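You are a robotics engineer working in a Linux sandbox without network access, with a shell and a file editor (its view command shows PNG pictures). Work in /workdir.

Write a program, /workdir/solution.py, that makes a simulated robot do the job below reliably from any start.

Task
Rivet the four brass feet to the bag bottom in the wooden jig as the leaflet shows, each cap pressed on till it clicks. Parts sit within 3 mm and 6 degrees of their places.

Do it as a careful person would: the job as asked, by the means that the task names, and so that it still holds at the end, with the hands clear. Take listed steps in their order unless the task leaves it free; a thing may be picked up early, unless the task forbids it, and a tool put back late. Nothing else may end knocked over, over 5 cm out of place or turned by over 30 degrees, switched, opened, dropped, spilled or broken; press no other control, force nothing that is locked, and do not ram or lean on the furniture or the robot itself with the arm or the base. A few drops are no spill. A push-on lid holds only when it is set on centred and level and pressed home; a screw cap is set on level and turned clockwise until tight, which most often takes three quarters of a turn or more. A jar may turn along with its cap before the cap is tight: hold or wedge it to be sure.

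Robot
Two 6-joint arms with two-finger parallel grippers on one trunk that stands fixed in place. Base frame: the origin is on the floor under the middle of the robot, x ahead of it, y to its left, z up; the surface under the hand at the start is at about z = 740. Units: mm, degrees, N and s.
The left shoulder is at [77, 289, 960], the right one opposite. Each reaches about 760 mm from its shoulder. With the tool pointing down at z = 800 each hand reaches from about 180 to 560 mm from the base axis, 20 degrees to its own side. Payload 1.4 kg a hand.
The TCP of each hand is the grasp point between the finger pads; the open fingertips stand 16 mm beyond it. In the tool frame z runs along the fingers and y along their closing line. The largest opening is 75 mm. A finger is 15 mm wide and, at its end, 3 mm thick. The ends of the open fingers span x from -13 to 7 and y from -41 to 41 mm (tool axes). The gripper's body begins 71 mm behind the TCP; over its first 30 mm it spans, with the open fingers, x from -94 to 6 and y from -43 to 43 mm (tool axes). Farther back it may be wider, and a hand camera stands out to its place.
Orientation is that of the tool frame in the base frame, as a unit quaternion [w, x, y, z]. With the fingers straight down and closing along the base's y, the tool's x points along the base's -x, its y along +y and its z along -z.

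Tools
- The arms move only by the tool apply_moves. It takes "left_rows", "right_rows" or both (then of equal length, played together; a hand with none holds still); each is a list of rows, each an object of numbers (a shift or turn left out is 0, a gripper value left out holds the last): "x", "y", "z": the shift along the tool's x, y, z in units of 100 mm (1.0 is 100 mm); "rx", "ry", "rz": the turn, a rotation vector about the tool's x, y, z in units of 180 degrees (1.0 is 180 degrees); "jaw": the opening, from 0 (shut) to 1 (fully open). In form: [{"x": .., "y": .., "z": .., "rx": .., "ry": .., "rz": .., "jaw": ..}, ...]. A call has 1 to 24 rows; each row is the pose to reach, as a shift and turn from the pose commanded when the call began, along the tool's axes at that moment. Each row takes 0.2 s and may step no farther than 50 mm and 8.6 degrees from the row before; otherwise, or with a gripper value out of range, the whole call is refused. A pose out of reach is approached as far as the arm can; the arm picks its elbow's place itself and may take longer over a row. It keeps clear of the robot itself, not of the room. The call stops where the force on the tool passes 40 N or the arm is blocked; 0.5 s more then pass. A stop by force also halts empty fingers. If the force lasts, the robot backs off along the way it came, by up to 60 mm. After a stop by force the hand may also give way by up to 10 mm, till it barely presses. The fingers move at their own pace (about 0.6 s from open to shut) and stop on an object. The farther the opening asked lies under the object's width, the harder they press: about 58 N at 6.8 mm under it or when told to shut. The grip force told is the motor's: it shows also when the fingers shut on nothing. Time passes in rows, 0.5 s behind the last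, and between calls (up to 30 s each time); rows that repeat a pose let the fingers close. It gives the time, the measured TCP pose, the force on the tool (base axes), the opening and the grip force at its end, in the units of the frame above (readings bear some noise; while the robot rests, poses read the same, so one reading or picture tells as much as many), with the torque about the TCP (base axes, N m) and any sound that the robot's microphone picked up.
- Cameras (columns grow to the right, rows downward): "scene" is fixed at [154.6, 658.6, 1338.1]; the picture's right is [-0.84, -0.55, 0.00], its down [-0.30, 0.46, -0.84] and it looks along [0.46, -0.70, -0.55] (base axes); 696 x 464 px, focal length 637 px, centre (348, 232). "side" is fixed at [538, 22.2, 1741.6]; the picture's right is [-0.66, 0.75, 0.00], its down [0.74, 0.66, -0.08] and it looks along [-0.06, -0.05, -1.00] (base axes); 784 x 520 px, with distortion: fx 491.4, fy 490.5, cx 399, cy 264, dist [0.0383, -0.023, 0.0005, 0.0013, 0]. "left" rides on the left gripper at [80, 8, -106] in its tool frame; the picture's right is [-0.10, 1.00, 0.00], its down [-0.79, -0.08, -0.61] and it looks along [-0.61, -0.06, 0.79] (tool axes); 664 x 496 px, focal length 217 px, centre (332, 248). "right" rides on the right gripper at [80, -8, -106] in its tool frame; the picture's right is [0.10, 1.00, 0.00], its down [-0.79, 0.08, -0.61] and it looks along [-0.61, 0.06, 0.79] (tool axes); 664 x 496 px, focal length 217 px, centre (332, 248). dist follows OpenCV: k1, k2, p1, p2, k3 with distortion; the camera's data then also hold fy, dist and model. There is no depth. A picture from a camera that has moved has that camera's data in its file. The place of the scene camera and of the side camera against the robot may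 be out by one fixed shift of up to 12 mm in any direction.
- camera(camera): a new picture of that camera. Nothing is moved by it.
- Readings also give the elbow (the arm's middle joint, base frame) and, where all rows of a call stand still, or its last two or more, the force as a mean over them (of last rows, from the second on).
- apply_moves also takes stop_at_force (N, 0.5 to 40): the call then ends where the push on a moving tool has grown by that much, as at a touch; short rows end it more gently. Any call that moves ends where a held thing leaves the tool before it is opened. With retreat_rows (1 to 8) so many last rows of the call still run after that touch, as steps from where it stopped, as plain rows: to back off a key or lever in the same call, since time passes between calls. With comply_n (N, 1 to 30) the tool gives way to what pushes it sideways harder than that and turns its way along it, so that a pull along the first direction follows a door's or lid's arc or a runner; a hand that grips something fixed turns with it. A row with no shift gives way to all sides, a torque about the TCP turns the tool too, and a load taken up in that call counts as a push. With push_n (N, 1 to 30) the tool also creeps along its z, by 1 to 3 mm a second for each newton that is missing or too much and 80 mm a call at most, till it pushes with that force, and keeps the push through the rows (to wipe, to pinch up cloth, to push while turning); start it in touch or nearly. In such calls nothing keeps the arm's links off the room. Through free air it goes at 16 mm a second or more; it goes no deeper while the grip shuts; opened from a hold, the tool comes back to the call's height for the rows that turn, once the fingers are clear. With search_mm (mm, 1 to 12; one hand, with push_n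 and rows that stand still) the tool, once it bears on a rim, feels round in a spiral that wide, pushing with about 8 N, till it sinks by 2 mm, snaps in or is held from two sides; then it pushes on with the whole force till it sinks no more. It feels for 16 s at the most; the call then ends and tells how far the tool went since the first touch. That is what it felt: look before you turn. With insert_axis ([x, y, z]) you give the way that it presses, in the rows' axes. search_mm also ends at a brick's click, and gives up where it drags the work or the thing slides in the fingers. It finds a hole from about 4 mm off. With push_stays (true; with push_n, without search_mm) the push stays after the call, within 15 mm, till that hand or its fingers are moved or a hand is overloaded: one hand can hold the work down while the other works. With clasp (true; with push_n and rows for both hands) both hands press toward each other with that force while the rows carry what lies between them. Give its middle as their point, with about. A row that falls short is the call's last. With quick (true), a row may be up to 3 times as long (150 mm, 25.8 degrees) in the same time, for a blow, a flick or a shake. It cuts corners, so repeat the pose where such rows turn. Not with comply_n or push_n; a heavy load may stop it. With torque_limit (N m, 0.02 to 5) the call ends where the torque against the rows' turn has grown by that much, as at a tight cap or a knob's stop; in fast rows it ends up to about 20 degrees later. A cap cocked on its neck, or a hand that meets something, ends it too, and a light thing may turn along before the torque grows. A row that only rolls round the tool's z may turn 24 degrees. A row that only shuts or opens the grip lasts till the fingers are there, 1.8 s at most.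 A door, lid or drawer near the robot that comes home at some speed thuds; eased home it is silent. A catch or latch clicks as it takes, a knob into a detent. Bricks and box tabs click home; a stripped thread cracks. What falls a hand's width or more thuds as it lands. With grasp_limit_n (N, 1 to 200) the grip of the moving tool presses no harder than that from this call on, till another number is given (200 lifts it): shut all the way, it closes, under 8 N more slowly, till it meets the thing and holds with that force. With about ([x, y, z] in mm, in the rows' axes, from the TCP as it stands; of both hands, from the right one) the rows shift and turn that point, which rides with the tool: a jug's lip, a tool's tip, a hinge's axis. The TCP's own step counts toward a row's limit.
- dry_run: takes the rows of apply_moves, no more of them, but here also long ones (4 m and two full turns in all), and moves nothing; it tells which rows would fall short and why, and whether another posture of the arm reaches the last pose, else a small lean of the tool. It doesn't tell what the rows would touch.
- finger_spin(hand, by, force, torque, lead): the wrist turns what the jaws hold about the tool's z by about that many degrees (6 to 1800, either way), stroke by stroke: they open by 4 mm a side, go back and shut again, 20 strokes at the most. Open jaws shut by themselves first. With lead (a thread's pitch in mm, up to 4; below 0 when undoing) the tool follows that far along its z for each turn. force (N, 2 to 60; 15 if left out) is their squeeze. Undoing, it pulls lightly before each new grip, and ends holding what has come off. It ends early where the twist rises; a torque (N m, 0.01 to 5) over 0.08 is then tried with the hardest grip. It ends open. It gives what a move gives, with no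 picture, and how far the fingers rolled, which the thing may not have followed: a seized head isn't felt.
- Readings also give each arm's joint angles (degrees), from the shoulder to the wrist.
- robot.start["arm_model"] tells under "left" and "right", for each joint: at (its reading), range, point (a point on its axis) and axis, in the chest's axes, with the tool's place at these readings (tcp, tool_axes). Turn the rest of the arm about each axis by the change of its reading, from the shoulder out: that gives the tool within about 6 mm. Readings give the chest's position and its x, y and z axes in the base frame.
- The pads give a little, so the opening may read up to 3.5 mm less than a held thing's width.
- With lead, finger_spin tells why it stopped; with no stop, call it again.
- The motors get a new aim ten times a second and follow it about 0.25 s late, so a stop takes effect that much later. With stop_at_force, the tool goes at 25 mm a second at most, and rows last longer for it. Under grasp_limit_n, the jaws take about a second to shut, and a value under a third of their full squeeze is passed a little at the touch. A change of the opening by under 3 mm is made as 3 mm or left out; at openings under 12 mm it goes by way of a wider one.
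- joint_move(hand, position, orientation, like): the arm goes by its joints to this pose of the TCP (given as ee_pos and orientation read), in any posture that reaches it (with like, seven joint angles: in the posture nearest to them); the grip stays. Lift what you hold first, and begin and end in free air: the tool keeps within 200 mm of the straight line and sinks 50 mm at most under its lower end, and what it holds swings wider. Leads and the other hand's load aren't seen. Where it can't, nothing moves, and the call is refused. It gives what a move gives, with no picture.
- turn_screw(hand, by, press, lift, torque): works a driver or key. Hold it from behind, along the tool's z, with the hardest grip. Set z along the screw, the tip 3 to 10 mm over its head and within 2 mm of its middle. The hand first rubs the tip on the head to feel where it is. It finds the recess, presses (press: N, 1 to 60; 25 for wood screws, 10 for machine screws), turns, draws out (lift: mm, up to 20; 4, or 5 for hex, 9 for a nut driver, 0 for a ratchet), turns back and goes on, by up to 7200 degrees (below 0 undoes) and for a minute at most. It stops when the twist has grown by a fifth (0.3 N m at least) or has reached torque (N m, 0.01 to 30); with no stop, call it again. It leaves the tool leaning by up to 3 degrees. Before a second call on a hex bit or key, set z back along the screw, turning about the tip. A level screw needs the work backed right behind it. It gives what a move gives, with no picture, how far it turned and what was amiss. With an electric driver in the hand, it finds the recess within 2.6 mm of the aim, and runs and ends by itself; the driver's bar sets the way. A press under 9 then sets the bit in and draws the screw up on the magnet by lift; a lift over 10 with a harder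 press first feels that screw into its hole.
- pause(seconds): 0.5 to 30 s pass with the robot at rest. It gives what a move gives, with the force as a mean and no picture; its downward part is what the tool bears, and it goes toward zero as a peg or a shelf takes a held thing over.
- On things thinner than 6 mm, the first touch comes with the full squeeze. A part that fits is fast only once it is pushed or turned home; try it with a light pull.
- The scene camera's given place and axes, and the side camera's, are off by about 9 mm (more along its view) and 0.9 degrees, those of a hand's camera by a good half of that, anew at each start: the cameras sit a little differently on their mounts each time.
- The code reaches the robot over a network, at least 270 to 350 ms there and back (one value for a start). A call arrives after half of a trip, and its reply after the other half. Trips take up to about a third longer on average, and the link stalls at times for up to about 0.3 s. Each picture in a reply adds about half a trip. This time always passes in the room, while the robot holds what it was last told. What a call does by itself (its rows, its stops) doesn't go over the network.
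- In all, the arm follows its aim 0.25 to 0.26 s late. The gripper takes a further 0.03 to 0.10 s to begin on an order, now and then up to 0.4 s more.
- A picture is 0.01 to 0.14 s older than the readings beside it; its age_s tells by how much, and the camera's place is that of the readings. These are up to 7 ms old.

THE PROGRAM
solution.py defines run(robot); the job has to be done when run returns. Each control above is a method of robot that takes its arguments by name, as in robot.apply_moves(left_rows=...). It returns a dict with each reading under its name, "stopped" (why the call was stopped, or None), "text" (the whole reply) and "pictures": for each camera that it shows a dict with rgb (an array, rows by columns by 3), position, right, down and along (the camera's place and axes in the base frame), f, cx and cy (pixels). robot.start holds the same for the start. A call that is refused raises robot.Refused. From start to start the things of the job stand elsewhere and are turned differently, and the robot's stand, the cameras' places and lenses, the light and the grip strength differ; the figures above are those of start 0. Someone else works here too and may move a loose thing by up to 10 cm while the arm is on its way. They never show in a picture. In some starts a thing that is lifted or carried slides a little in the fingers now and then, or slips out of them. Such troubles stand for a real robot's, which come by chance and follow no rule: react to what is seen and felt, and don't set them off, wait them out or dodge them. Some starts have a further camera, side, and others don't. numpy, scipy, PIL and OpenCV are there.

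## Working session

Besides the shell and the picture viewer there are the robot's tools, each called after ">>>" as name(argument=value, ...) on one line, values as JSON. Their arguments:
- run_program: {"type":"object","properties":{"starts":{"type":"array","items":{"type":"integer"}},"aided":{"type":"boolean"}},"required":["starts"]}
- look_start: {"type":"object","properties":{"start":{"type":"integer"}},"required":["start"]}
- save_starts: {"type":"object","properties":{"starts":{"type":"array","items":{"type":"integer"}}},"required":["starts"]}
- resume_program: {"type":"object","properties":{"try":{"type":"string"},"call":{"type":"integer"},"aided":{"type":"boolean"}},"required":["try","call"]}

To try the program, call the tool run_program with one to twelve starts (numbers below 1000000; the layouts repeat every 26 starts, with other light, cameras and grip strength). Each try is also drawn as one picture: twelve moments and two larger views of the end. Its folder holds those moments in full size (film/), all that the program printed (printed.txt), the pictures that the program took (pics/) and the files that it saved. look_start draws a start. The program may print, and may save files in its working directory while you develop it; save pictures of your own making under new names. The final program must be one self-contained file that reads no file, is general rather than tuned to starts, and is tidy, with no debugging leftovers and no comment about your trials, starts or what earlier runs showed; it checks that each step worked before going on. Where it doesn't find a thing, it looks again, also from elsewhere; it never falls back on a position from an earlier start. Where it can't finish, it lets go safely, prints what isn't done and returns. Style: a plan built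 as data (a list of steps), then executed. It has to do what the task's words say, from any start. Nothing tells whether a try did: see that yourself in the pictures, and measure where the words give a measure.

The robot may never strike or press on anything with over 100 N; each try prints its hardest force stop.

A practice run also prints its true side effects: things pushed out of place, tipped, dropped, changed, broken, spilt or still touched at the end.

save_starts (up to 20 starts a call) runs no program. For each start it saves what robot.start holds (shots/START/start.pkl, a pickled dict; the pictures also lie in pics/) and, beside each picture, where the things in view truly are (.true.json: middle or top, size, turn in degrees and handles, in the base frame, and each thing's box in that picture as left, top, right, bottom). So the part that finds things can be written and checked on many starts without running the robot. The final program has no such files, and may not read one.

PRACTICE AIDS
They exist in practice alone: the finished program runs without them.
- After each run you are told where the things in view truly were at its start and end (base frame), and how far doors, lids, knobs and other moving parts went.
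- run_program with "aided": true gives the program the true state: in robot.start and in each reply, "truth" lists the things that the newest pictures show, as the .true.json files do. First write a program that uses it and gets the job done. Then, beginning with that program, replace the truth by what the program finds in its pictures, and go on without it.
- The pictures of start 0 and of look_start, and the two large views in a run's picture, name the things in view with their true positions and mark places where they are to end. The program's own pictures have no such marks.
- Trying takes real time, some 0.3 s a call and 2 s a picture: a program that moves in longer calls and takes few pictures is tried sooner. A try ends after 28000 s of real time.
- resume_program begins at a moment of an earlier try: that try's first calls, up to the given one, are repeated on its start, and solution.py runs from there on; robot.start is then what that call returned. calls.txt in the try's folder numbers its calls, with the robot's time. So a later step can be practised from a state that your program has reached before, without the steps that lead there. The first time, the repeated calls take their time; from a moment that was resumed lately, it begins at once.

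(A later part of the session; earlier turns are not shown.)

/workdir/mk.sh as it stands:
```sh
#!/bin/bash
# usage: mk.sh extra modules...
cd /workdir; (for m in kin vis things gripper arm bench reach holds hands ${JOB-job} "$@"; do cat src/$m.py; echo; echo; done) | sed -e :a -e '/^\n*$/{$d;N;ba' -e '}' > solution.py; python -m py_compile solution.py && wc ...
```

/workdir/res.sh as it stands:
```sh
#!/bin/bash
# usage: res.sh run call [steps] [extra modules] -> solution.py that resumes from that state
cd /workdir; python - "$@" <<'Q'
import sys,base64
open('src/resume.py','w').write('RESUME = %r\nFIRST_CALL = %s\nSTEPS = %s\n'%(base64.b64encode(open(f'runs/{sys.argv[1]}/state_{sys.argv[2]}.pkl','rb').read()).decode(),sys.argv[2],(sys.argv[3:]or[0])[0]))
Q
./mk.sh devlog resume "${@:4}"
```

```bash
cd /workdir && ls runs/051_start192/ | head -50; tail -25 runs/051_start192/log.txt | cut -c1-220; ./res.sh 051_start192 364; cat src/devlog.py | sed -n 1,109p
```

```text
calls.txt
film
film.png
log.txt
o_003.jpg
o_005.jpg
o_007.jpg
o_009.jpg
o_011.jpg
o_013.jpg
o_015.jpg
o_017.jpg
o_019.jpg
o_022.jpg
o_024.jpg
o_026.jpg
o_028.jpg
o_030.jpg
o_032.jpg
o_034.jpg
o_036.jpg
o_038.jpg
o_040.jpg
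o_043.jpg
o_045.jpg
o_047.jpg
o_049.jpg
o_052.jpg
o_056.jpg
o_058.jpg
o_061.jpg
o_063.jpg
o_066.jpg
o_068.jpg
o_070.jpg
o_072.jpg
o_077.jpg
o_081.jpg
o_083.jpg
o_085.jpg
o_087.jpg
o_090.jpg
o_092.jpg
o_094.jpg
o_096.jpg
o_100.jpg
o_104.jpg
o_106.jpg
o_108.jpg
o_110.jpg
  CALL #366 t892 F[ 1. -2. -0.] w24.5 g0 {'position': [371.2, -11.0, 829.3]} [] [372.0, -10.3, 830.3]
  CALL #367 t893 F[ 0.  0. -1.] w68.6 g0 {'position': [279.9, -415.1, 929.4]} [] [279.9, -415.1, 929.4]
 TRUTH [('tom panel', [460.0, -19.0, 765.0], -89.0, 0), ('stiffener', [501.0, 30.0, 758.0], -88.0, 43), (' bag foot', [444.0, -94.0, 764.0], 76.0, 0), (' bag foot', [476.0, 56.0, 764.0], 113.0, 0), (' bag foot', [476.0, 
 RECOVER #367 Trouble('neither hand can take the stiffener')
  CALL #369 t903 F[-0. -1. -0.] w24.5 g0 {'position': [371.6, -11.2, 852.2]} [] [371.4, -10.9, 851.7]
  CALL #370 t904 F[-1.  0.  0.] w68.6 g0 {'position': [279.9, -415.1, 929.4]} [] [280.0, -415.1, 929.4]
 TRUTH [('tom panel', [460.0, -19.0, 765.0], -89.0, 0), ('stiffener', [501.0, 30.0, 758.0], -88.0, 43), (' bag foot', [444.0, -94.0, 764.0], 76.0, 0), (' bag foot', [476.0, 56.0, 764.0], 113.0, 0), (' bag foot', [476.0, 
 RECOVER #370 Trouble('neither hand can take the stiffener')
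  CALL #372 t914 F[-0.  1. -0.] w24.5 g0 {'position': [371.9, -11.0, 872.8]} [] [371.9, -10.7, 872.1]
  CALL #373 t916 F[-0.  1.  1.] w68.6 g0 {'position': [280.0, -415.1, 929.4]} [] [280.0, -415.1, 929.4]
 TRUTH [('tom panel', [460.0, -19.0, 765.0], -89.0, 0), ('stiffener', [501.0, 30.0, 758.0], -88.0, 43), (' bag foot', [444.0, -94.0, 764.0], 76.0, 0), (' bag foot', [476.0, 56.0, 764.0], 113.0, 0), (' bag foot', [476.0, 
 RECOVER #373 Trouble('neither hand can take the stiffener')
  CALL #374 t925 F[-0.  0. -0.] w24.5 g0 {'position': [371.9, -10.7, 872.1]} [] [372.2, -10.9, 872.2]
  CALL #375 t926 F[-0.  0.  0.] w68.6 g0 {'position': [280.0, -415.1, 929.4]} [] [280.0, -415.1, 929.4]
 TRUTH [('tom panel', [460.0, -19.0, 765.0], -89.0, 0), ('stiffener', [501.0, 30.0, 758.0], -88.0, 43), (' bag foot', [444.0, -94.0, 764.0], 76.0, 0), (' bag foot', [476.0, 56.0, 764.0], 113.0, 0), (' bag foot', [476.0, 
 RECOVER #375 Trouble('neither hand can take the stiffener')
  CALL #376 t935 F[-0.  0.  0.] w24.5 g0 {'position': [372.2, -10.9, 872.2]} [] [372.2, -10.9, 872.3]
  CALL #377 t936 F[ 0.  0. -0.] w68.6 g0 {'position': [280.0, -415.1, 929.4]} [] [280.0, -415.1, 929.5]
 TRUTH [('tom panel', [460.0, -19.0, 765.0], -89.0, 0), ('stiffener', [501.0, 30.0, 758.0], -88.0, 43), (' bag foot', [444.0, -94.0, 764.0], 76.0, 0), (' bag foot', [476.0, 56.0, 764.0], 113.0, 0), (' bag foot', [476.0, 
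 RECOVER #377 Trouble('neither hand can take the stiffener')
  CALL #378 t946 F[ 1.  0. -0.] w24.5 g0 {'position': [372.2, -10.9, 872.3]} [] [372.2, -10.9, 872.3]
  CALL #379 t947 F[0. 1. 0.] w68.6 g0 {'position': [280.0, -415.1, 929.5]} [] [280.1, -415.2, 929.5]
 TRUTH [('tom panel', [460.0, -19.0, 765.0], -89.0, 0), ('stiffener', [501.0, 30.0, 758.0], -88.0, 43), (' bag foot', [444.0, -94.0, 764.0], 76.0, 0), (' bag foot', [476.0, 56.0, 764.0], 113.0, 0), (' bag foot', [476.0, 
== take the hands clear #379
TRUTH [('tom panel', [460.0, -19.0, 765.0], -89.0, 0), ('stiffener', [501.0, 30.0, 758.0], -88.0, 43), (' bag foot', [444.0, -94.0, 764.0], 76.0, 0), (' bag foot', [476.0, 56.0, 764.0], 113.0, 0), (' bag foot', [476.0, -
2390 solution.py
import pickle, traceback, time as _time
np.set_printoptions(precision=2, suppress=True, linewidth=220)
_LOG = open('log.txt', 'w')
_S = dict(n=0, depth=0, view=None, bench=None, pic=0, job=None)
def LOG(*a):
    print(' ' * _S['depth'] + ' '.join(str(x) for x in a), file=_LOG, flush=True)
def TRUTH():
    t = _S.get('truth')
    t = t.get('things', t) if isinstance(t, dict) else t or []
    LOG('TRUTH', [(x['name'][-9:], x['centre'], x.get('yaw'), x.get('tilt')) for x in t if any(w in x['name'] for w in ('foot', 'cap', 'bottom', 'rest'))])
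def _overlay():
    v, b = _S['view'], _S['bench']
    if v is None: return
    _S['view'] = None
    im = cv2.resize(np.clip(v.image[:380], 0, 255).astype(np.uint8), None, fx=2, fy=2, interpolation=cv2.INTER_CUBIC)
    for t in b.things:
        if hasattr(t, 'edges'):
            for p in v.project(visible_edges(v, t, b.things).placed(t.pose).points):
                cv2.circle(im, (int((p[0] * 2 + .5) * 16), int((p[1] * 2 + .5) * 16)), 11, (0, 255, 0), -1, cv2.LINE_AA, 4)
    cv2.imwrite('o_%03d.jpg' % _S['n'], im[..., ::-1], [1, 88])
    _VIEWS.append(dict(truth=_S.get('truth'), n=_S['n'], pic=_S['pic'], p=v.pose.p, R=v.pose.R, hidden=np.packbits(v.hidden), things=[(type(t).__name__, t.pose.p.copy(), t.pose.R.copy()) for t in b.things]))
_VIEWS = []; _WR = []
class _Proxy:
    def __init__(s, r): s.r = r; s.start = r.start; s.Refused = r.Refused
    def __getattr__(s, name):
        def call(**k):
            _overlay(); _S['n'] += 1
            rep = getattr(s.r, name)(**k)
            if name == 'camera':
                _S['pic'] += 1
                _S['truth'] = rep.get('truth')
                if 'heard' in rep['text']: LOG('CAMERA #%d' % _S['n'], [x for x in rep['text'].split('\n') if 'heard' in x])
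            else:
                _WR.append((_S['n'], name, {a: b for a, b in k.items() if not a.endswith('rows')}, {a: b for a, b in rep.items() if a.startswith(('left_', 'right_'))}, [(a.hand, a.aim.p, a.aim.R) for a in _S['job'].arms], k.get('left_rows', [0])[-1], k.get('right_rows', [0])[-1]))
                h = 'left' if 'left_rows' in k else k.get('hand', 'right')
                o = {a: b for a, b in k.items() if not a.endswith('rows') and a not in ('hand', 'like', 'orientation')}
                extra = [x for x in rep['text'].split('\n') if not x.startswith(('left_', 'right_', 't:', 'chest', 'truth', 'left joints', 'right joints'))]
                _S['last'] = '#%d t%.0f F%s w%.1f g%.0f' % (_S['n'], rep['t'], np.array(rep[h + '_ft_force']).round(), rep[h + '_grip_width'], rep[h + '_grip_force'])
                if o or rep['stopped'] or extra: LOG('CALL', _S['last'], {a: (np.round(b, 2).tolist()) for a, b in o.items()}, extra, rep[h + '_ee_pos'])
            return rep
        return call
def _wrap(owner, name, before=None, after=None):
    ns = owner if isinstance(owner, dict) else None
    f = ns[name] if ns else getattr(owner, name)
    def g(*a, **k):
        if before: LOG(before(*a, **k))
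        _S['depth'] += 1 if before else 0
        try: r = f(*a, **k)
        except Trouble as e:
            LOG('!!', name, repr(e)); raise
        finally: _S['depth'] -= 1 if before else 0
        if after:
            t = after(r, *a, **k)
            if t: LOG(t)
        return r
    if ns: ns[name] = g
    else: setattr(owner, name, g)
def _tl(T): return 'lean%.0f roll%.0f yaw%.0f' % (math.degrees(math.asin(-T.R[2, 0])), math.degrees(math.asin(T.R[2, 1])), (T.yaw + 360) % 360 - 180)
def _look(r, b, arm, *a, **k):
    _S['view'], _S['bench'] = r, b
    return 'look #%d %s' % (_S['n'], 'anchored' if getattr(r, 'anchored', 0) else '')
_G = globals()
_wrap(Bench, 'look', None, _look)
_wrap(Bench, 'fit_camera', None, lambda r, b, v, *a: '  cam %s share %.2f n%d' % (r[0], r[2], r[3]))
_wrap(Arm, 'glide', None, lambda r, arm, goal, *a, **k: 'glide %s to %s err %s' % (_S['last'], goal.p.round(1), goal.offset_to(arm.tool)))
_wrap(Arm, 'play', None, lambda r, arm, *a, **k: 'push %s %s' % (_S['last'], arm.tool.p) if arm.force[2] > 7 else None)
_wrap(_G, 'press_home', lambda b, h: 'PRESS %s cost %.1f %s' % (h.arm.hand, h.cost, _tl(h.pose @ h.grip.inv())))
_wrap(Bench, 'find_stray', None, lambda r, *a: 'stray %s' % (r and (r.pose.p.round(1), r.pose.R[:, 2], round(r.tilt)),))
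_wrap(_G, 'fit_thing', None, lambda r, views, thing, base, *a, **k: '  fit %s %s d%s share %.2f n%d' % (thing.name, r[0].p.round(1), thing.pose.offset_to(r[0]), r[1], r[2]) if len(views) <= 2 and _S['depth'] > 1 else None)
_wrap(_G, 'take', lambda b, thing, h: 'TAKE %s %s at %s cost %.1f %s grip %s q %s' % (h.arm.hand, thing.name, thing.pose.p.round(), h.cost, _tl(h.pose @ h.grip.inv()), h.grip.p.round(1), h.arm.joints(h.pose @ h.grip.inv()).round()))
_wrap(_G, 'put', lambda b, arm, seat, *a: 'PUT %s at %s' % (arm.load.name, seat.p.round(1)))
_wrap(_G, 'slide', lambda b, s, way, h: 'SLIDE to %s' % b.rest.home.offset_to(way[-1]).round())
_wrap(_G, 'see_load', None, lambda r, b, arm, *a: '  load at %s tilt %.1f grip %s' % (arm.load.pose.p.round(1), arm.load.tilt, arm.grip.p))
_wrap(Job, 'confirm', lambda j, arm, t, seat: 'confirm', lambda r, j, arm, t, seat: 'CONFIRMED %s %s tilt %.1f' % (t.name, t.pose.p - seat.p, t.tilt))
_wrap(Job, 'recover', lambda j, t: 'RECOVER #%d %r' % (_S['n'], t), lambda *a: TRUTH())
_wrap(Job, 'standing', None, lambda r, j, k: 'standing %s' % [(p.pose.p.round().tolist(), round(p.tilt)) for p in r])
import sys as _sys, types as _types, base64 as _b64
_M = _sys.modules['solmod'] = _types.ModuleType('solmod')
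for _k, _v in list(_G.items()):
    if isinstance(_v, type) and _v.__module__ == Pose.__module__ and _k != 'Pose' : _v.__module__ = 'solmod'; setattr(_M, _k, _v)
Pose.__module__ = 'solmod'; _M.Pose = Pose
def _save(j, s):
    keep = [(a.robot, a.reply) for a in j.arms]
    for a in j.arms: a.robot, a.reply = None, {k: v for k, v in a.reply.items() if k not in ('pictures', 'truth')}
    pickle.dump((j, PLAN.index(s)), open('state_%d.pkl' % _S['n'], 'wb'))
    for a, k in zip(j.arms, keep): a.robot, a.reply = k
def _begin(j, s, *a):
    _S['job'] = j; _S['step'] = s; _save(j, s)
    return '== %s #%d' % (s.goal, _S['n'])
_wrap(_G, 'attempt', _begin)
_wrap(Job, 'recover', None, lambda r, j, t: _save(j, _S['step']))
_run = run

def run(robot):
    pickle.dump(robot.start, open('start.pkl', 'wb'))
    t0 = _time.process_time()
    proxy = _Proxy(robot)
    if 'RESUME' in _G:
        job, first = pickle.loads(_b64.b64decode(RESUME))
        for a in job.arms: a.robot, a.balks = proxy, getattr(a, 'balks', [])
        job.last_trouble = getattr(job, 'last_trouble', None)
        _G['Job'] = lambda robot: job
        PLAN[:] = PLAN[first:] if not STEPS else PLAN[first:first + STEPS] + PLAN[-1:]
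        _S['n'] = FIRST_CALL
    try: _run(proxy)
    except Exception:
        LOG(traceback.format_exc()); print(traceback.format_exc()[-300:])
    TRUTH(); _overlay(); pickle.dump(_VIEWS, open('views.pkl', 'wb')); pickle.dump(_WR, open('wrench.pkl', 'wb'))
    print('calls', _S['n'], 'cpu %.0f' % (_time.process_time() - t0))
```

>>> resume_program(try="051_start192", call=364, aided=true)

```text
start 192: the program ran to its end; ended at 1256 s after 186 calls; force stops 0; side effects: none; picture: runs/052_start192/film.png
truly, at the start (base frame, mm): red bottom panel middle [557.0, -22.0, 755.0], turned -82.0 degrees; bottom stiffener middle [643.0, -10.0, 756.0], turned -82.0 degrees; brass bag foot middle [551.0, 157.0, 754.0], turned 104.0 degrees; brass bag foot middle [529.0, 221.0, 754.0], turned 104.0 degrees; brass bag foot middle [326.0, -24.0, 754.0], turned -116.0 degrees; brass bag foot middle [574.0, 199.0, 754.0], turned -27.0 degrees; rivet cap middle [516.0, 129.0, 746.0], turned -102.0 degrees; rivet cap middle [636.0, -207.0, 746.0], turned 41.0 degrees; rivet cap middle [561.0, -202.0, 746.0], turned 91.0 degrees; rivet cap middle [502.0, -315.0, 746.0], turned 142.0 degrees; cord lock spring middle [460.0, 393.0, 755.0], turned -90.0 degrees; black cord lock plunger middle [460.0, 337.0, 763.0], turned -90.0 degrees; cord lock spring middle [520.0, 393.0, 755.0], turned -90.0 degrees; teal cord lock plunger middle [520.0, 337.0, 763.0], turned -90.0 degrees; spring block middle [520.0, 365.0, 746.0], turned -90.0 degrees; cord lock spring middle [580.0, 393.0, 755.0], turned -90.0 degrees
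truly, at the end (base frame, mm): red bottom panel middle [461.0, -19.0, 765.0], turned -90.0 degrees; bottom stiffener middle [461.0, -20.0, 769.0], turned -90.0 degrees; brass bag foot middle [444.0, -95.0, 764.0], turned 76.0 degrees; brass bag foot middle [476.0, 55.0, 764.0], turned 113.0 degrees; brass bag foot middle [477.0, -95.0, 764.0], turned -129.0 degrees; brass bag foot middle [444.0, 55.0, 764.0], turned -41.0 degrees; rivet cap middle [477.0, -95.0, 778.0], turned 155.0 degrees; rivet cap middle [445.0, 56.0, 778.0], turned 73.0 degrees; rivet cap middle [445.0, -95.0, 778.0], turned 107.0 degrees; rivet cap middle [477.0, 55.0, 778.0], turned -171.0 degrees; black cord lock plunger middle [460.0, 337.0, 763.0], turned -90.0 degrees; teal cord lock plunger middle [520.0, 337.0, 763.0], turned -90.0 degrees; cord lock spring middle [460.0, 393.0, 755.0], turned -90.0 degrees; spring block middle [520.0, 365.0, 746.0], turned -90.0 degrees; cord lock spring middle [520.0, 393.0, 755.0], turned -90.0 degrees; red cord lock plunger middle [580.0, 337.0, 763.0], turned -90.0 degrees
All four feet are riveted.
calls 550 cpu 72
```

```bash
cd /workdir && ./mk.sh && cp solution.py solution_053.py && cp -r src src_053 && grep -nE "open\(|pickle|truth|imwrite|#|LOG|start[0-9]" solution.py; grep -n "print(" solution.py; python -m pyflakes solution.py 2>/dev/null | head; md5sum solution.py; sed -n 1,60p solution.py; awk '{ if (length($0)>160) c++ } END {print c+0, "lines over 160"}' solution.py
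```

```text
2274 solution.py
2260:            print(f"{step.goal}: {trouble}")
2264:                print(f"recovering: {further}")
2274:    print("Not done: " + "; ".join(step.goal for step in undone) if undone else "All four feet are riveted.")
f6c06871f667ae65ccfe11adb23f35a2  solution.py
"""Rivets four brass feet to a bag bottom in a wooden jig: feet, red panel, stiffener, then the caps.

Things are found by fitting models to the hand cameras' pictures, with the jig as the common landmark.
The job is the list PLAN at the end of the file.  Units: mm, degrees, N.
"""
import math
from collections import namedtuple

import cv2
import numpy as np
from scipy import ndimage
from scipy.spatial.transform import Rotation

UP = np.array([0.0, 0.0, 1.0])
SIDE = {"left": 1.0, "right": -1.0}
SHOULDER_Z, SHOULDER_OUT, UPPER_ARM, FOREARM, FOREARM_BEND, WRIST = 960.0, 20.0, 264.0, 252.23, 13.76, 74.0
WRIST_TO_TCP = np.array([44.0, 0.0, 166.3])
JOINT_LOW = np.array([-148.0, -88.0, 2.0, -88.0, 2.0, -118.0])
JOINT_HIGH = np.array([173.0, 118.0, 175.0, 88.0, 178.0, 118.0])


def unit(v):
    v = np.asarray(v, float)
    return v / np.linalg.norm(v)


def from_rotvec(v):
    return cv2.Rodrigues(np.radians(np.asarray(v, float)))[0]


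def rotvec(R):
    return np.degrees(Rotation.from_matrix(R).as_rotvec())


def rot(axis, degrees):
    return from_rotvec(unit(axis) * degrees)


def heading(degrees):
    return np.array([math.cos(math.radians(degrees)), math.sin(math.radians(degrees)), 0.0])


def arm_base(hand):
    return np.array([60.0, 300.0 * SIDE[hand], SHOULDER_Z])


def arm_points(hand, q):
    """Shoulder, elbow, the two wrist points, the TCP and the tool's axes at joint angles q."""
    s = SIDE[hand]
    out = heading(-s * q[0])
    across = np.array([-out[1], out[0], 0.0])

    def link(angle):
        return math.sin(math.radians(angle)) * out + math.cos(math.radians(angle)) * UP

    shoulder = arm_base(hand) + SHOULDER_OUT * out
    elbow = shoulder + UPPER_ARM * link(q[1])
    wrist = elbow + FOREARM * link(q[1] + q[2] - FOREARM_BEND)
    along, swing = link(q[1] + q[2] + q[3]), link(q[1] + q[2] + q[3] - 90.0)
    R = rot(s * swing, q[4] - 90.0) @ np.column_stack([-swing, across, along]) @ rot(UP, -s * q[5])
4 lines over 160
```

>>> run_program(starts=[209,211,214,216,218,220,222,224,226,228,230,232])

```text
start 209: the program ran to its end; ended at 674 s after 351 calls; force stops 0; side effects: none; picture: runs/053_start209/film.png
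truly, at the start (base frame, mm): red bottom panel middle [556.0, 90.0, 755.0], turned -93.0 degrees; bottom stiffener middle [643.0, 85.0, 756.0], turned -93.0 degrees; brass bag foot middle [423.0, 233.0, 754.0], turned 148.0 degrees; brass bag foot middle [566.0, 264.0, 754.0], turned -127.0 degrees; brass bag foot middle [363.0, 104.0, 754.0], turned 34.0 degrees; brass bag foot middle [716.0, 327.0, 754.0], turned 86.0 degrees; rivet cap middle [529.0, -39.0, 746.0], turned 157.0 degrees; rivet cap middle [499.0, -91.0, 746.0], turned 73.0 degrees; rivet cap middle [543.0, -184.0, 746.0], turned -57.0 degrees; rivet cap middle [358.0, -219.0, 746.0], turned -31.0 degrees; black cord lock plunger middle [460.0, 437.0, 763.0], turned -90.0 degrees; panel rest middle [601.0, 87.0, 747.0], turned -93.0 degrees; teal cord lock plunger middle [520.0, 437.0, 763.0], turned -90.0 degrees; cord lock spring middle [460.0, 493.0, 755.0], turned -90.0 degrees
truly, at the end (base frame, mm): red bottom panel middle [461.0, 79.0, 765.0], turned -90.0 degrees; bottom stiffener middle [459.0, 80.0, 769.0], turned -90.0 degrees; brass bag foot middle [476.0, 155.0, 764.0], turned 146.0 degrees; brass bag foot middle [444.0, 5.0, 764.0], turned -160.0 degrees; brass bag foot middle [476.0, 5.0, 764.0], turned 33.0 degrees; brass bag foot middle [444.0, 155.0, 764.0], turned 67.0 degrees; rivet cap middle [444.0, 155.0, 778.0], turned 169.0 degrees; rivet cap middle [476.0, 155.0, 777.0], turned 100.0 degrees; rivet cap middle [444.0, 4.0, 778.0], turned -45.0 degrees; rivet cap middle [476.0, 5.0, 778.0], turned -19.0 degrees; panel rest middle [599.0, 90.0, 747.0], turned -93.0 degrees; black cord lock plunger middle [460.0, 437.0, 763.0], turned -90.0 degrees; teal cord lock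 plunger middle [520.0, 437.0, 763.0], turned -90.0 degrees; cord lock spring middle [460.0, 493.0, 755.0], turned -90.0 degrees; spring block middle [520.0, 465.0, 746.0], turned -90.0 degrees; red cord lock plunger middle [580.0, 437.0, 763.0], turned -90.0 degrees
stand foot 1 in its pocket: the foot is not between the fingers
All four feet are riveted.

start 211: the program ran to its end; ended at 658 s after 363 calls; force stops 0; side effects: none; picture: runs/053_start211/film.png
truly, at the start (base frame, mm): red bottom panel middle [560.0, -20.0, 755.0], turned -90.0 degrees; bottom stiffener middle [647.0, -20.0, 756.0], turned -90.0 degrees; brass bag foot middle [501.0, 132.0, 754.0], turned -104.0 degrees; brass bag foot middle [569.0, 176.0, 754.0], turned 4.0 degrees; brass bag foot middle [414.0, 193.0, 754.0], turned -120.0 degrees; brass bag foot middle [576.0, 114.0, 754.0], turned 144.0 degrees; rivet cap middle [416.0, -226.0, 746.0], turned -37.0 degrees; rivet cap middle [512.0, -274.0, 746.0], turned -3.0 degrees; rivet cap middle [626.0, -170.0, 746.0], turned 155.0 degrees; rivet cap middle [583.0, -275.0, 746.0], turned 168.0 degrees; cord lock spring middle [460.0, 393.0, 755.0], turned -90.0 degrees; black cord lock plunger middle [460.0, 337.0, 763.0], turned -90.0 degrees; cord lock spring middle [520.0, 393.0, 755.0], turned -90.0 degrees; teal cord lock plunger middle [520.0, 337.0, 763.0], turned -90.0 degrees; spring block middle [520.0, 365.0, 746.0], turned -90.0 degrees; cord lock spring middle [580.0, 393.0, 755.0], turned -90.0 degrees
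truly, at the end (base frame, mm): red bottom panel middle [460.0, -19.0, 765.0], turned -91.0 degrees; bottom stiffener middle [460.0, -20.0, 769.0], turned -90.0 degrees; brass bag foot middle [476.0, 55.0, 764.0], turned -119.0 degrees; brass bag foot middle [444.0, -95.0, 764.0], turned -25.0 degrees; brass bag foot middle [476.0, -95.0, 764.0], turned -149.0 degrees; brass bag foot middle [444.0, 55.0, 764.0], turned 133.0 degrees; rivet cap middle [476.0, -95.0, 778.0], turned -22.0 degrees; rivet cap middle [476.0, 55.0, 777.0], turned 43.0 degrees; rivet cap middle [444.0, 55.0, 777.0], turned -173.0 degrees; rivet cap middle [444.0, -94.0, 778.0], turned -160.0 degrees; black cord lock plunger middle [460.0, 337.0, 763.0], turned -90.0 degrees; teal cord lock plunger middle [520.0, 337.0, 763.0], turned -90.0 degrees; cord lock spring middle [460.0, 393.0, 755.0], turned -90.0 degrees; spring block middle [520.0, 365.0, 746.0], turned -90.0 degrees; cord lock spring middle [520.0, 393.0, 755.0], turned -90.0 degrees; red cord lock plunger middle [580.0, 337.0, 763.0], turned -90.0 degrees
All four feet are riveted.

start 214: the program ran to its end; ended at 612 s after 347 calls; force stops 0; side effects: none; picture: runs/053_start214/film.png
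truly, at the start (base frame, mm): red bottom panel middle [561.0, -23.0, 755.0], turned -94.0 degrees; bottom stiffener middle [648.0, -29.0, 756.0], turned -94.0 degrees; brass bag foot middle [350.0, -58.0, 754.0], turned 25.0 degrees; brass bag foot middle [488.0, 162.0, 754.0], turned -57.0 degrees; brass bag foot middle [329.0, -13.0, 754.0], turned -153.0 degrees; brass bag foot middle [578.0, 170.0, 754.0], turned 93.0 degrees; rivet cap middle [361.0, 113.0, 746.0], turned -143.0 degrees; rivet cap middle [473.0, -213.0, 746.0], turned 78.0 degrees; rivet cap middle [395.0, -161.0, 746.0], turned 125.0 degrees; rivet cap middle [434.0, -260.0, 746.0], turned 0.0 degrees; black cord lock plunger middle [460.0, 337.0, 763.0], turned -90.0 degrees; teal cord lock plunger middle [520.0, 337.0, 763.0], turned -90.0 degrees; panel rest middle [606.0, -26.0, 747.0], turned -94.0 degrees; cord lock spring middle [460.0, 393.0, 755.0], turned -90.0 degrees; spring block middle [520.0, 365.0, 746.0], turned -90.0 degrees; red cord lock plunger middle [580.0, 337.0, 763.0], turned -90.0 degrees
truly, at the end (base frame, mm): red bottom panel middle [461.0, -19.0, 765.0], turned -90.0 degrees; bottom stiffener middle [459.0, -20.0, 769.0], turned -90.0 degrees; brass bag foot middle [476.0, -94.0, 764.0], turned 14.0 degrees; brass bag foot middle [444.0, -95.0, 764.0], turned -85.0 degrees; brass bag foot middle [476.0, 55.0, 764.0], turned -134.0 degrees; brass bag foot middle [444.0, 56.0, 764.0], turned 80.0 degrees; rivet cap middle [477.0, 55.0, 778.0], turned -139.0 degrees; rivet cap middle [444.0, 56.0, 778.0], turned 112.0 degrees; rivet cap middle [476.0, -94.0, 778.0], turned 129.0 degrees; rivet cap middle [445.0, -95.0, 778.0], turned 4.0 degrees; black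 cord lock plunger middle [460.0, 337.0, 763.0], turned -90.0 degrees; teal cord lock plunger middle [520.0, 337.0, 763.0], turned -90.0 degrees; spring block middle [520.0, 365.0, 746.0], turned -90.0 degrees; cord lock spring middle [520.0, 393.0, 755.0], turned -90.0 degrees; red cord lock plunger middle [580.0, 337.0, 763.0], turned -90.0 degrees; panel rest middle [606.0, -27.0, 747.0], turned -94.0 degrees
All four feet are riveted.

start 216: the program ran to its end; ended at 594 s after 336 calls; force stops 0; side effects: none; picture: runs/053_start216/film.png
truly, at the start (base frame, mm): red bottom panel middle [548.0, -38.0, 755.0], turned -92.0 degrees; bottom stiffener middle [635.0, -40.0, 756.0], turned -92.0 degrees; brass bag foot middle [279.0, 20.0, 754.0], turned 12.0 degrees; brass bag foot middle [326.0, 57.0, 754.0], turned 164.0 degrees; brass bag foot middle [399.0, 80.0, 754.0], turned -31.0 degrees; brass bag foot middle [416.0, 215.0, 754.0], turned -121.0 degrees; rivet cap middle [307.0, -78.0, 746.0], turned -90.0 degrees; rivet cap middle [402.0, -297.0, 746.0], turned 85.0 degrees; rivet cap middle [343.0, -261.0, 746.0], turned 24.0 degrees; rivet cap middle [490.0, -216.0, 746.0], turned 24.0 degrees; black cord lock plunger middle [460.0, 287.0, 763.0], turned -90.0 degrees; teal cord lock plunger middle [520.0, 287.0, 763.0], turned -90.0 degrees; cord lock spring middle [460.0, 343.0, 755.0], turned -90.0 degrees; panel rest middle [593.0, -39.0, 747.0], turned -92.0 degrees; spring block middle [520.0, 315.0, 746.0], turned -90.0 degrees; red cord lock plunger middle [580.0, 287.0, 763.0], turned -90.0 degrees
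truly, at the end (base frame, mm): red bottom panel middle [460.0, -70.0, 765.0], turned -90.0 degrees; bottom stiffener middle [459.0, -69.0, 769.0], turned -90.0 degrees; brass bag foot middle [476.0, -145.0, 764.0], turned -22.0 degrees; brass bag foot middle [476.0, 5.0, 764.0], turned 146.0 degrees; brass bag foot middle [444.0, -145.0, 764.0], turned -64.0 degrees; rivet cap middle [444.0, -145.0, 777.0], turned -123.0 degrees; rivet cap middle [476.0, 5.0, 777.0], turned 112.0 degrees; rivet cap middle [476.0, -144.0, 778.0], turned 36.0 degrees; rivet cap middle [444.0, 5.0, 778.0], turned 51.0 degrees; black cord lock plunger middle [460.0, 287.0, 763.0], turned -90.0 degrees; cord lock spring middle [460.0, 343.0, 755.0], turned -90.0 degrees; teal cord lock plunger middle [520.0, 287.0, 763.0], turned -90.0 degrees; spring block middle [520.0, 315.0, 746.0], turned -90.0 degrees; cord lock spring middle [520.0, 343.0, 755.0], turned -90.0 degrees; red cord lock plunger middle [580.0, 287.0, 763.0], turned -90.0 degrees; panel rest middle [592.0, -39.0, 747.0], turned -92.0 degrees
All four feet are riveted.

start 218: the program ran to its end; ended at 596 s after 334 calls; force stops 0; side effects: none; picture: runs/053_start218/film.png
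truly, at the start (base frame, mm): red bottom panel middle [557.0, -22.0, 755.0], turned -82.0 degrees; bottom stiffener middle [643.0, -10.0, 756.0], turned -82.0 degrees; brass bag foot middle [551.0, 157.0, 754.0], turned 104.0 degrees; brass bag foot middle [529.0, 221.0, 754.0], turned 104.0 degrees; brass bag foot middle [326.0, -24.0, 754.0], turned -116.0 degrees; brass bag foot middle [574.0, 199.0, 754.0], turned -27.0 degrees; rivet cap middle [516.0, 129.0, 746.0], turned -102.0 degrees; rivet cap middle [636.0, -207.0, 746.0], turned 41.0 degrees; rivet cap middle [561.0, -202.0, 746.0], turned 91.0 degrees; rivet cap middle [502.0, -315.0, 746.0], turned 142.0 degrees; cord lock spring middle [460.0, 393.0, 755.0], turned -90.0 degrees; black cord lock plunger middle [460.0, 337.0, 763.0], turned -90.0 degrees; cord lock spring middle [520.0, 393.0, 755.0], turned -90.0 degrees; teal cord lock plunger middle [520.0, 337.0, 763.0], turned -90.0 degrees; spring block middle [520.0, 365.0, 746.0], turned -90.0 degrees; cord lock spring middle [580.0, 393.0, 755.0], turned -90.0 degrees
truly, at the end (base frame, mm): red bottom panel middle [460.0, -19.0, 765.0], turned -90.0 degrees; bottom stiffener middle [460.0, -20.0, 769.0], turned -90.0 degrees; brass bag foot middle [444.0, -95.0, 764.0], turned 76.0 degrees; brass bag foot middle [476.0, 55.0, 764.0], turned 95.0 degrees; brass bag foot middle [476.0, -95.0, 764.0], turned -130.0 degrees; brass bag foot middle [444.0, 56.0, 764.0], turned -43.0 degrees; rivet cap middle [475.0, 55.0, 778.0], turned -113.0 degrees; rivet cap middle [444.0, 56.0, 777.0], turned 75.0 degrees; rivet cap middle [445.0, -95.0, 778.0], turned 108.0 degrees; rivet cap middle [476.0, -95.0, 778.0], turned 175.0 degrees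; black cord lock plunger middle [460.0, 337.0, 763.0], turned -90.0 degrees; teal cord lock plunger middle [520.0, 337.0, 763.0], turned -90.0 degrees; cord lock spring middle [460.0, 393.0, 755.0], turned -90.0 degrees; spring block middle [520.0, 365.0, 746.0], turned -90.0 degrees; cord lock spring middle [520.0, 393.0, 755.0], turned -90.0 degrees; red cord lock plunger middle [580.0, 337.0, 763.0], turned -90.0 degrees
All four feet are riveted.

start 220: the program ran to its end; ended at 653 s after 362 calls; force stops 0; side effects: none; picture: runs/053_start220/film.png
truly, at the start (base frame, mm): red bottom panel middle [606.0, -120.0, 755.0], turned -96.0 degrees; bottom stiffener middle [692.0, -128.0, 756.0], turned -96.0 degrees; brass bag foot middle [575.0, -273.0, 754.0], turned 49.0 degrees; brass bag foot middle [579.0, 176.0, 754.0], turned -79.0 degrees; brass bag foot middle [689.0, 74.0, 754.0], turned -19.0 degrees; brass bag foot middle [432.0, 15.0, 754.0], turned 29.0 degrees; rivet cap middle [399.0, -101.0, 746.0], turned -18.0 degrees; rivet cap middle [421.0, -394.0, 746.0], turned 86.0 degrees; rivet cap middle [401.0, -171.0, 746.0], turned 73.0 degrees; rivet cap middle [351.0, -332.0, 746.0], turned 91.0 degrees; cord lock spring middle [510.0, 293.0, 755.0], turned -90.0 degrees; black cord lock plunger middle [510.0, 237.0, 763.0], turned -90.0 degrees; cord lock spring middle [570.0, 293.0, 755.0], turned -90.0 degrees; spring block middle [570.0, 265.0, 746.0], turned -90.0 degrees; teal cord lock plunger middle [570.0, 237.0, 763.0], turned -90.0 degrees; cord lock spring middle [630.0, 293.0, 755.0], turned -90.0 degrees
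truly, at the end (base frame, mm): red bottom panel middle [509.0, -120.0, 765.0], turned -90.0 degrees; bottom stiffener middle [510.0, -119.0, 769.0], turned -90.0 degrees; brass bag foot middle [525.0, -45.0, 764.0], turned 80.0 degrees; brass bag foot middle [494.0, -196.0, 764.0], turned -138.0 degrees; brass bag foot middle [494.0, -45.0, 764.0], turned -47.0 degrees; brass bag foot middle [525.0, -195.0, 764.0], turned 1.0 degrees; rivet cap middle [493.0, -45.0, 778.0], turned -16.0 degrees; rivet cap middle [526.0, -45.0, 778.0], turned 133.0 degrees; rivet cap middle [494.0, -196.0, 777.0], turned 60.0 degrees; rivet cap middle [526.0, -195.0, 778.0], turned 108.0 degrees; black cord lock plunger middle [510.0, 237.0, 763.0], turned -90.0 degrees; cord lock spring middle [510.0, 293.0, 755.0], turned -90.0 degrees; teal cord lock plunger middle [570.0, 237.0, 763.0], turned -90.0 degrees; spring block middle [570.0, 265.0, 746.0], turned -90.0 degrees; cord lock spring middle [570.0, 293.0, 755.0], turned -90.0 degrees; red cord lock plunger middle [630.0, 237.0, 763.0], turned -90.0 degrees
All four feet are riveted.

start 222: the program ran to its end; ended at 800 s after 418 calls; force stops 0; side effects: none; picture: runs/053_start222/film.png
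truly, at the start (base frame, mm): red bottom panel middle [618.0, -3.0, 755.0], turned -93.0 degrees; bottom stiffener middle [705.0, -7.0, 756.0], turned -93.0 degrees; brass bag foot middle [422.0, 46.0, 754.0], turned 69.0 degrees; brass bag foot middle [338.0, 19.0, 754.0], turned 164.0 degrees; brass bag foot middle [434.0, -9.0, 754.0], turned 118.0 degrees; brass bag foot middle [394.0, 169.0, 754.0], turned 134.0 degrees; rivet cap middle [556.0, -155.0, 746.0], turned -70.0 degrees; rivet cap middle [742.0, -208.0, 746.0], turned -155.0 degrees; rivet cap middle [527.0, -211.0, 746.0], turned 168.0 degrees; rivet cap middle [422.0, -319.0, 746.0], turned -33.0 degrees; cord lock spring middle [510.0, 393.0, 755.0], turned -90.0 degrees; black cord lock plunger middle [510.0, 337.0, 763.0], turned -90.0 degrees; cord lock spring middle [570.0, 393.0, 755.0], turned -90.0 degrees; teal cord lock plunger middle [570.0, 337.0, 763.0], turned -90.0 degrees; spring block middle [570.0, 365.0, 746.0], turned -90.0 degrees; cord lock spring middle [630.0, 393.0, 755.0], turned -90.0 degrees
truly, at the end (base frame, mm): red bottom panel middle [509.0, -20.0, 765.0], turned -90.0 degrees; bottom stiffener middle [509.0, -19.0, 769.0], turned -90.0 degrees; brass bag foot middle [494.0, 55.0, 764.0], turned 73.0 degrees; brass bag foot middle [526.0, -95.0, 764.0], turned 137.0 degrees; brass bag foot middle [494.0, -95.0, 764.0], turned 168.0 degrees; brass bag foot middle [526.0, 55.0, 764.0], turned 122.0 degrees; rivet cap middle [494.0, -94.0, 778.0], turned -68.0 degrees; rivet cap middle [494.0, 55.0, 777.0], turned -122.0 degrees; rivet cap middle [527.0, 55.0, 778.0], turned -159.0 degrees; rivet cap middle [526.0, -95.0, 778.0], turned -2.0 degrees; black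 cord lock plunger middle [510.0, 337.0, 763.0], turned -90.0 degrees; cord lock spring middle [510.0, 393.0, 755.0], turned -90.0 degrees; teal cord lock plunger middle [570.0, 337.0, 763.0], turned -90.0 degrees; spring block middle [570.0, 365.0, 746.0], turned -90.0 degrees; cord lock spring middle [570.0, 393.0, 755.0], turned -90.0 degrees; red cord lock plunger middle [630.0, 337.0, 763.0], turned -90.0 degrees
All four feet are riveted.

start 224: the program ran to its end; ended at 601 s after 333 calls; force stops 0; side effects: none; picture: runs/053_start224/film.png
truly, at the start (base frame, mm): red bottom panel middle [574.0, -32.0, 755.0], turned -87.0 degrees; bottom stiffener middle [661.0, -29.0, 756.0], turned -87.0 degrees; brass bag foot middle [500.0, 135.0, 754.0], turned 20.0 degrees; brass bag foot middle [367.0, 16.0, 754.0], turned 135.0 degrees; brass bag foot middle [470.0, 198.0, 754.0], turned -101.0 degrees; brass bag foot middle [574.0, 236.0, 754.0], turned -8.0 degrees; rivet cap middle [478.0, -212.0, 746.0], turned -88.0 degrees; rivet cap middle [513.0, 79.0, 746.0], turned 119.0 degrees; rivet cap middle [621.0, -236.0, 746.0], turned -106.0 degrees; rivet cap middle [403.0, -180.0, 746.0], turned -56.0 degrees; cord lock spring middle [460.0, 393.0, 755.0], turned -90.0 degrees; black cord lock plunger middle [460.0, 337.0, 763.0], turned -90.0 degrees; cord lock spring middle [520.0, 393.0, 755.0], turned -90.0 degrees; teal cord lock plunger middle [520.0, 337.0, 763.0], turned -90.0 degrees; spring block middle [520.0, 365.0, 746.0], turned -90.0 degrees; panel rest middle [619.0, -30.0, 747.0], turned -87.0 degrees
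truly, at the end (base frame, mm): red bottom panel middle [459.0, -19.0, 765.0], turned -90.0 degrees; bottom stiffener middle [459.0, -19.0, 769.0], turned -90.0 degrees; brass bag foot middle [444.0, -95.0, 764.0], turned -8.0 degrees; brass bag foot middle [476.0, -95.0, 764.0], turned 121.0 degrees; brass bag foot middle [476.0, 56.0, 764.0], turned -114.0 degrees; brass bag foot middle [444.0, 55.0, 764.0], turned -38.0 degrees; rivet cap middle [444.0, -95.0, 778.0], turned -72.0 degrees; rivet cap middle [476.0, 56.0, 778.0], turned 89.0 degrees; rivet cap middle [444.0, 55.0, 778.0], turned -60.0 degrees; rivet cap middle [476.0, -95.0, 778.0], turned -56.0 degrees; black cord lock plunger middle [460.0, 337.0, 763.0], turned -90.0 degrees; teal cord lock plunger middle [520.0, 337.0, 763.0], turned -90.0 degrees; spring block middle [520.0, 365.0, 746.0], turned -90.0 degrees; red cord lock plunger middle [580.0, 337.0, 763.0], turned -90.0 degrees; panel rest middle [617.0, -27.0, 747.0], turned -88.0 degrees
All four feet are riveted.

start 226: the program ran to its end; ended at 615 s after 320 calls; force stops 0; side effects: none; picture: runs/053_start226/film.png
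truly, at the start (base frame, mm): red bottom panel middle [560.0, -20.0, 755.0], turned -90.0 degrees; bottom stiffener middle [647.0, -20.0, 756.0], turned -90.0 degrees; brass bag foot middle [494.0, 174.0, 754.0], turned -102.0 degrees; brass bag foot middle [540.0, 270.0, 754.0], turned 167.0 degrees; brass bag foot middle [395.0, 249.0, 754.0], turned -76.0 degrees; brass bag foot middle [562.0, 112.0, 754.0], turned -137.0 degrees; rivet cap middle [614.0, -166.0, 746.0], turned 100.0 degrees; rivet cap middle [380.0, -177.0, 746.0], turned 50.0 degrees; rivet cap middle [486.0, -253.0, 746.0], turned -28.0 degrees; rivet cap middle [359.0, -2.0, 746.0], turned 173.0 degrees; cord lock spring middle [460.0, 393.0, 755.0], turned -90.0 degrees; black cord lock plunger middle [460.0, 337.0, 763.0], turned -90.0 degrees; cord lock spring middle [520.0, 393.0, 755.0], turned -90.0 degrees; teal cord lock plunger middle [520.0, 337.0, 763.0], turned -90.0 degrees; spring block middle [520.0, 365.0, 746.0], turned -90.0 degrees; panel rest middle [605.0, -20.0, 747.0], turned -90.0 degrees
truly, at the end (base frame, mm): red bottom panel middle [461.0, -19.0, 765.0], turned -90.0 degrees; bottom stiffener middle [461.0, -20.0, 769.0], turned -90.0 degrees; brass bag foot middle [476.0, -95.0, 764.0], turned -133.0 degrees; brass bag foot middle [444.0, -95.0, 764.0], turned 122.0 degrees; brass bag foot middle [476.0, 55.0, 764.0], turned -92.0 degrees; brass bag foot middle [445.0, 55.0, 764.0], turned -152.0 degrees; rivet cap middle [445.0, 55.0, 778.0], turned 128.0 degrees; rivet cap middle [476.0, -95.0, 778.0], turned 66.0 degrees; rivet cap middle [444.0, -95.0, 778.0], turned -1.0 degrees; rivet cap middle [476.0, 55.0, 778.0], turned -173.0 degrees; black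 cord lock plunger middle [460.0, 337.0, 763.0], turned -90.0 degrees; teal cord lock plunger middle [520.0, 337.0, 763.0], turned -90.0 degrees; cord lock spring middle [460.0, 393.0, 755.0], turned -90.0 degrees; spring block middle [520.0, 365.0, 746.0], turned -90.0 degrees; cord lock spring middle [520.0, 393.0, 755.0], turned -90.0 degrees; red cord lock plunger middle [580.0, 337.0, 763.0], turned -90.0 degrees
All four feet are riveted.

start 228: the program ran to its end; ended at 631 s after 330 calls; force stops 0; side effects: none; picture: runs/053_start228/film.png
truly, at the start (base frame, mm): red bottom panel middle [557.0, -116.0, 755.0], turned -90.0 degrees; bottom stiffener middle [644.0, -116.0, 756.0], turned -90.0 degrees; brass bag foot middle [505.0, 39.0, 754.0], turned 29.0 degrees; brass bag foot middle [358.0, -171.0, 754.0], turned -86.0 degrees; brass bag foot middle [386.0, 47.0, 754.0], turned 86.0 degrees; brass bag foot middle [375.0, -213.0, 754.0], turned 76.0 degrees; rivet cap middle [301.0, -264.0, 746.0], turned -109.0 degrees; rivet cap middle [370.0, -124.0, 746.0], turned 96.0 degrees; rivet cap middle [543.0, -286.0, 746.0], turned 139.0 degrees; rivet cap middle [537.0, -329.0, 746.0], turned -108.0 degrees; black cord lock plunger middle [460.0, 237.0, 763.0], turned -90.0 degrees; teal cord lock plunger middle [520.0, 237.0, 763.0], turned -90.0 degrees; cord lock spring middle [460.0, 293.0, 755.0], turned -90.0 degrees; spring block middle [520.0, 265.0, 746.0], turned -90.0 degrees; panel rest middle [602.0, -116.0, 747.0], turned -90.0 degrees; cord lock spring middle [520.0, 293.0, 755.0], turned -90.0 degrees
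truly, at the end (base frame, mm): red bottom panel middle [459.0, -120.0, 765.0], turned -90.0 degrees; bottom stiffener middle [459.0, -119.0, 769.0], turned -90.0 degrees; brass bag foot middle [444.0, -44.0, 764.0], turned 11.0 degrees; brass bag foot middle [475.0, -45.0, 764.0], turned -75.0 degrees; brass bag foot middle [475.0, -195.0, 764.0], turned 78.0 degrees; rivet cap middle [475.0, -195.0, 778.0], turned -97.0 degrees; rivet cap middle [475.0, -44.0, 778.0], turned 93.0 degrees; rivet cap middle [444.0, -44.0, 778.0], turned 166.0 degrees; rivet cap middle [443.0, -194.0, 778.0], turned -96.0 degrees; black cord lock plunger middle [460.0, 237.0, 763.0], turned -90.0 degrees; cord lock spring middle [460.0, 293.0, 755.0], turned -90.0 degrees; teal cord lock plunger middle [520.0, 237.0, 763.0], turned -90.0 degrees; spring block middle [520.0, 265.0, 746.0], turned -90.0 degrees; cord lock spring middle [520.0, 293.0, 755.0], turned -90.0 degrees; red cord lock plunger middle [580.0, 237.0, 763.0], turned -90.0 degrees; panel rest middle [602.0, -116.0, 747.0], turned -91.0 degrees
stand foot 1 in its pocket: the foot is not where it was
All four feet are riveted.

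start 230: the program ran to its end; ended at 700 s after 368 calls; force stops 0; side effects: none; picture: runs/053_start230/film.png
truly, at the start (base frame, mm): red bottom panel middle [561.0, -11.0, 755.0], turned -94.0 degrees; bottom stiffener middle [648.0, -18.0, 756.0], turned -94.0 degrees; brass bag foot middle [423.0, 167.0, 754.0], turned 98.0 degrees; brass bag foot middle [682.0, 163.0, 754.0], turned 1.0 degrees; brass bag foot middle [626.0, 270.0, 754.0], turned -165.0 degrees; brass bag foot middle [278.0, 102.0, 754.0], turned -66.0 degrees; rivet cap middle [535.0, -193.0, 746.0], turned -174.0 degrees; rivet cap middle [357.0, -107.0, 746.0], turned 159.0 degrees; rivet cap middle [486.0, -351.0, 746.0], turned -98.0 degrees; rivet cap middle [673.0, -136.0, 746.0], turned 88.0 degrees; black cord lock plunger middle [460.0, 337.0, 763.0], turned -90.0 degrees; teal cord lock plunger middle [520.0, 337.0, 763.0], turned -90.0 degrees; panel rest middle [606.0, -14.0, 747.0], turned -94.0 degrees; cord lock spring middle [460.0, 393.0, 755.0], turned -90.0 degrees; spring block middle [520.0, 365.0, 746.0], turned -90.0 degrees; red cord lock plunger middle [580.0, 337.0, 763.0], turned -90.0 degrees
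truly, at the end (base frame, mm): red bottom panel middle [460.0, -20.0, 765.0], turned -90.0 degrees; bottom stiffener middle [460.0, -19.0, 769.0], turned -90.0 degrees; brass bag foot middle [445.0, 55.0, 764.0], turned -14.0 degrees; brass bag foot middle [444.0, -95.0, 764.0], turned 149.0 degrees; rivet cap middle [444.0, -96.0, 778.0], turned -159.0 degrees; rivet cap middle [476.0, -95.0, 778.0], turned 158.0 degrees; rivet cap middle [476.0, 55.0, 777.0], turned -37.0 degrees; rivet cap middle [445.0, 55.0, 778.0], turned 118.0 degrees; black cord lock plunger middle [460.0, 337.0, 763.0], turned -90.0 degrees; teal cord lock plunger middle [520.0, 337.0, 763.0], turned -90.0 degrees; cord lock spring middle [460.0, 393.0, 755.0], turned -90.0 degrees; spring block middle [520.0, 365.0, 746.0], turned -90.0 degrees; cord lock spring middle [520.0, 393.0, 755.0], turned -90.0 degrees; red cord lock plunger middle [580.0, 337.0, 763.0], turned -90.0 degrees; panel rest middle [602.0, -13.0, 747.0], turned -94.0 degrees; cord lock spring middle [580.0, 393.0, 755.0], turned -90.0 degrees
All four feet are riveted.

start 232: the program ran to its end; ended at 640 s after 342 calls; force stops 0; side effects: none; picture: runs/053_start232/film.png
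truly, at the start (base frame, mm): red bottom panel middle [560.0, -20.0, 755.0], turned -90.0 degrees; bottom stiffener middle [647.0, -20.0, 756.0], turned -90.0 degrees; brass bag foot middle [457.0, 211.0, 754.0], turned 138.0 degrees; brass bag foot middle [367.0, -118.0, 754.0], turned 154.0 degrees; brass bag foot middle [388.0, 63.0, 754.0], turned 98.0 degrees; brass bag foot middle [546.0, 150.0, 754.0], turned 27.0 degrees; rivet cap middle [291.0, -212.0, 746.0], turned 18.0 degrees; rivet cap middle [511.0, -98.0, 746.0], turned 154.0 degrees; rivet cap middle [533.0, -157.0, 746.0], turned -44.0 degrees; rivet cap middle [359.0, -18.0, 746.0], turned 119.0 degrees; black cord lock plunger middle [460.0, 337.0, 763.0], turned -90.0 degrees; teal cord lock plunger middle [520.0, 337.0, 763.0], turned -90.0 degrees; panel rest middle [605.0, -20.0, 747.0], turned -90.0 degrees; cord lock spring middle [460.0, 393.0, 755.0], turned -90.0 degrees; spring block middle [520.0, 365.0, 746.0], turned -90.0 degrees; red cord lock plunger middle [580.0, 337.0, 763.0], turned -90.0 degrees
truly, at the end (base frame, mm): red bottom panel middle [460.0, -19.0, 765.0], turned -90.0 degrees; bottom stiffener middle [461.0, -20.0, 769.0], turned -90.0 degrees; brass bag foot middle [444.0, -95.0, 764.0], turned 96.0 degrees; brass bag foot middle [476.0, -95.0, 764.0], turned 157.0 degrees; brass bag foot middle [444.0, 55.0, 764.0], turned 14.0 degrees; rivet cap middle [476.0, -95.0, 778.0], turned 20.0 degrees; rivet cap middle [444.0, 55.0, 778.0], turned -159.0 degrees; rivet cap middle [444.0, -95.0, 778.0], turned -28.0 degrees; rivet cap middle [476.0, 56.0, 778.0], turned 136.0 degrees; black cord lock plunger middle [460.0, 337.0, 763.0], turned -90.0 degrees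; teal cord lock plunger middle [520.0, 337.0, 763.0], turned -90.0 degrees; spring block middle [520.0, 365.0, 746.0], turned -90.0 degrees; red cord lock plunger middle [580.0, 337.0, 763.0], turned -90.0 degrees; panel rest middle [603.0, -22.0, 747.0], turned -90.0 degrees; cord lock spring middle [580.0, 393.0, 755.0], turned -90.0 degrees
stand foot 3 in its pocket: the foot is not where it was
All four feet are riveted.
```

```bash
cd /workdir && for d in runs/053_*; do echo "$d $(grep -ciE 'snap|click' $d/calls.txt) clicks; $(grep -ciE 'thud|crack' $d/calls.txt) thuds; $(cat $d/printed.txt | tr '\n' '|')"; done; head -5 runs/053_start230/calls.txt | cut -c1-200; grep -iE "snap|click|heard" runs/053_start230/calls.txt | cut -c1-200 | head; ls runs/053_start230 runs/053_start230/film
```

```text
runs/053_start209 0 clicks; 0 thuds; stand foot 1 in its pocket: the foot is not between the fingers|All four feet are riveted.|
runs/053_start211 0 clicks; 0 thuds; All four feet are riveted.|
runs/053_start214 0 clicks; 0 thuds; All four feet are riveted.|
runs/053_start216 0 clicks; 0 thuds; All four feet are riveted.|
runs/053_start218 0 clicks; 0 thuds; All four feet are riveted.|
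runs/053_start220 0 clicks; 0 thuds; All four feet are riveted.|
runs/053_start222 0 clicks; 0 thuds; All four feet are riveted.|
runs/053_start224 0 clicks; 0 thuds; All four feet are riveted.|
runs/053_start226 0 clicks; 0 thuds; All four feet are riveted.|
runs/053_start228 0 clicks; 0 thuds; stand foot 1 in its pocket: the foot is not where it was|All four feet are riveted.|
runs/053_start230 0 clicks; 0 thuds; All four feet are riveted.|
runs/053_start232 0 clicks; 0 thuds; stand foot 3 in its pocket: the foot is not where it was|All four feet are riveted.|
1 3.9 s apply_moves
2 6.4 s apply_moves
3 6.8 s camera
4 10.5 s apply_moves
5 10.9 s camera
runs/053_start230:
calls.txt
film
film.png
pics
printed.txt
solution.py

runs/053_start230/film:
00_0s.png
01_28s.png
02_65s.png
03_97s.png
04_127s.png
05_161s.png
06_212s.png
07_265s.png
08_336s.png
09_440s.png
10_574s.png
11_700s.png
```

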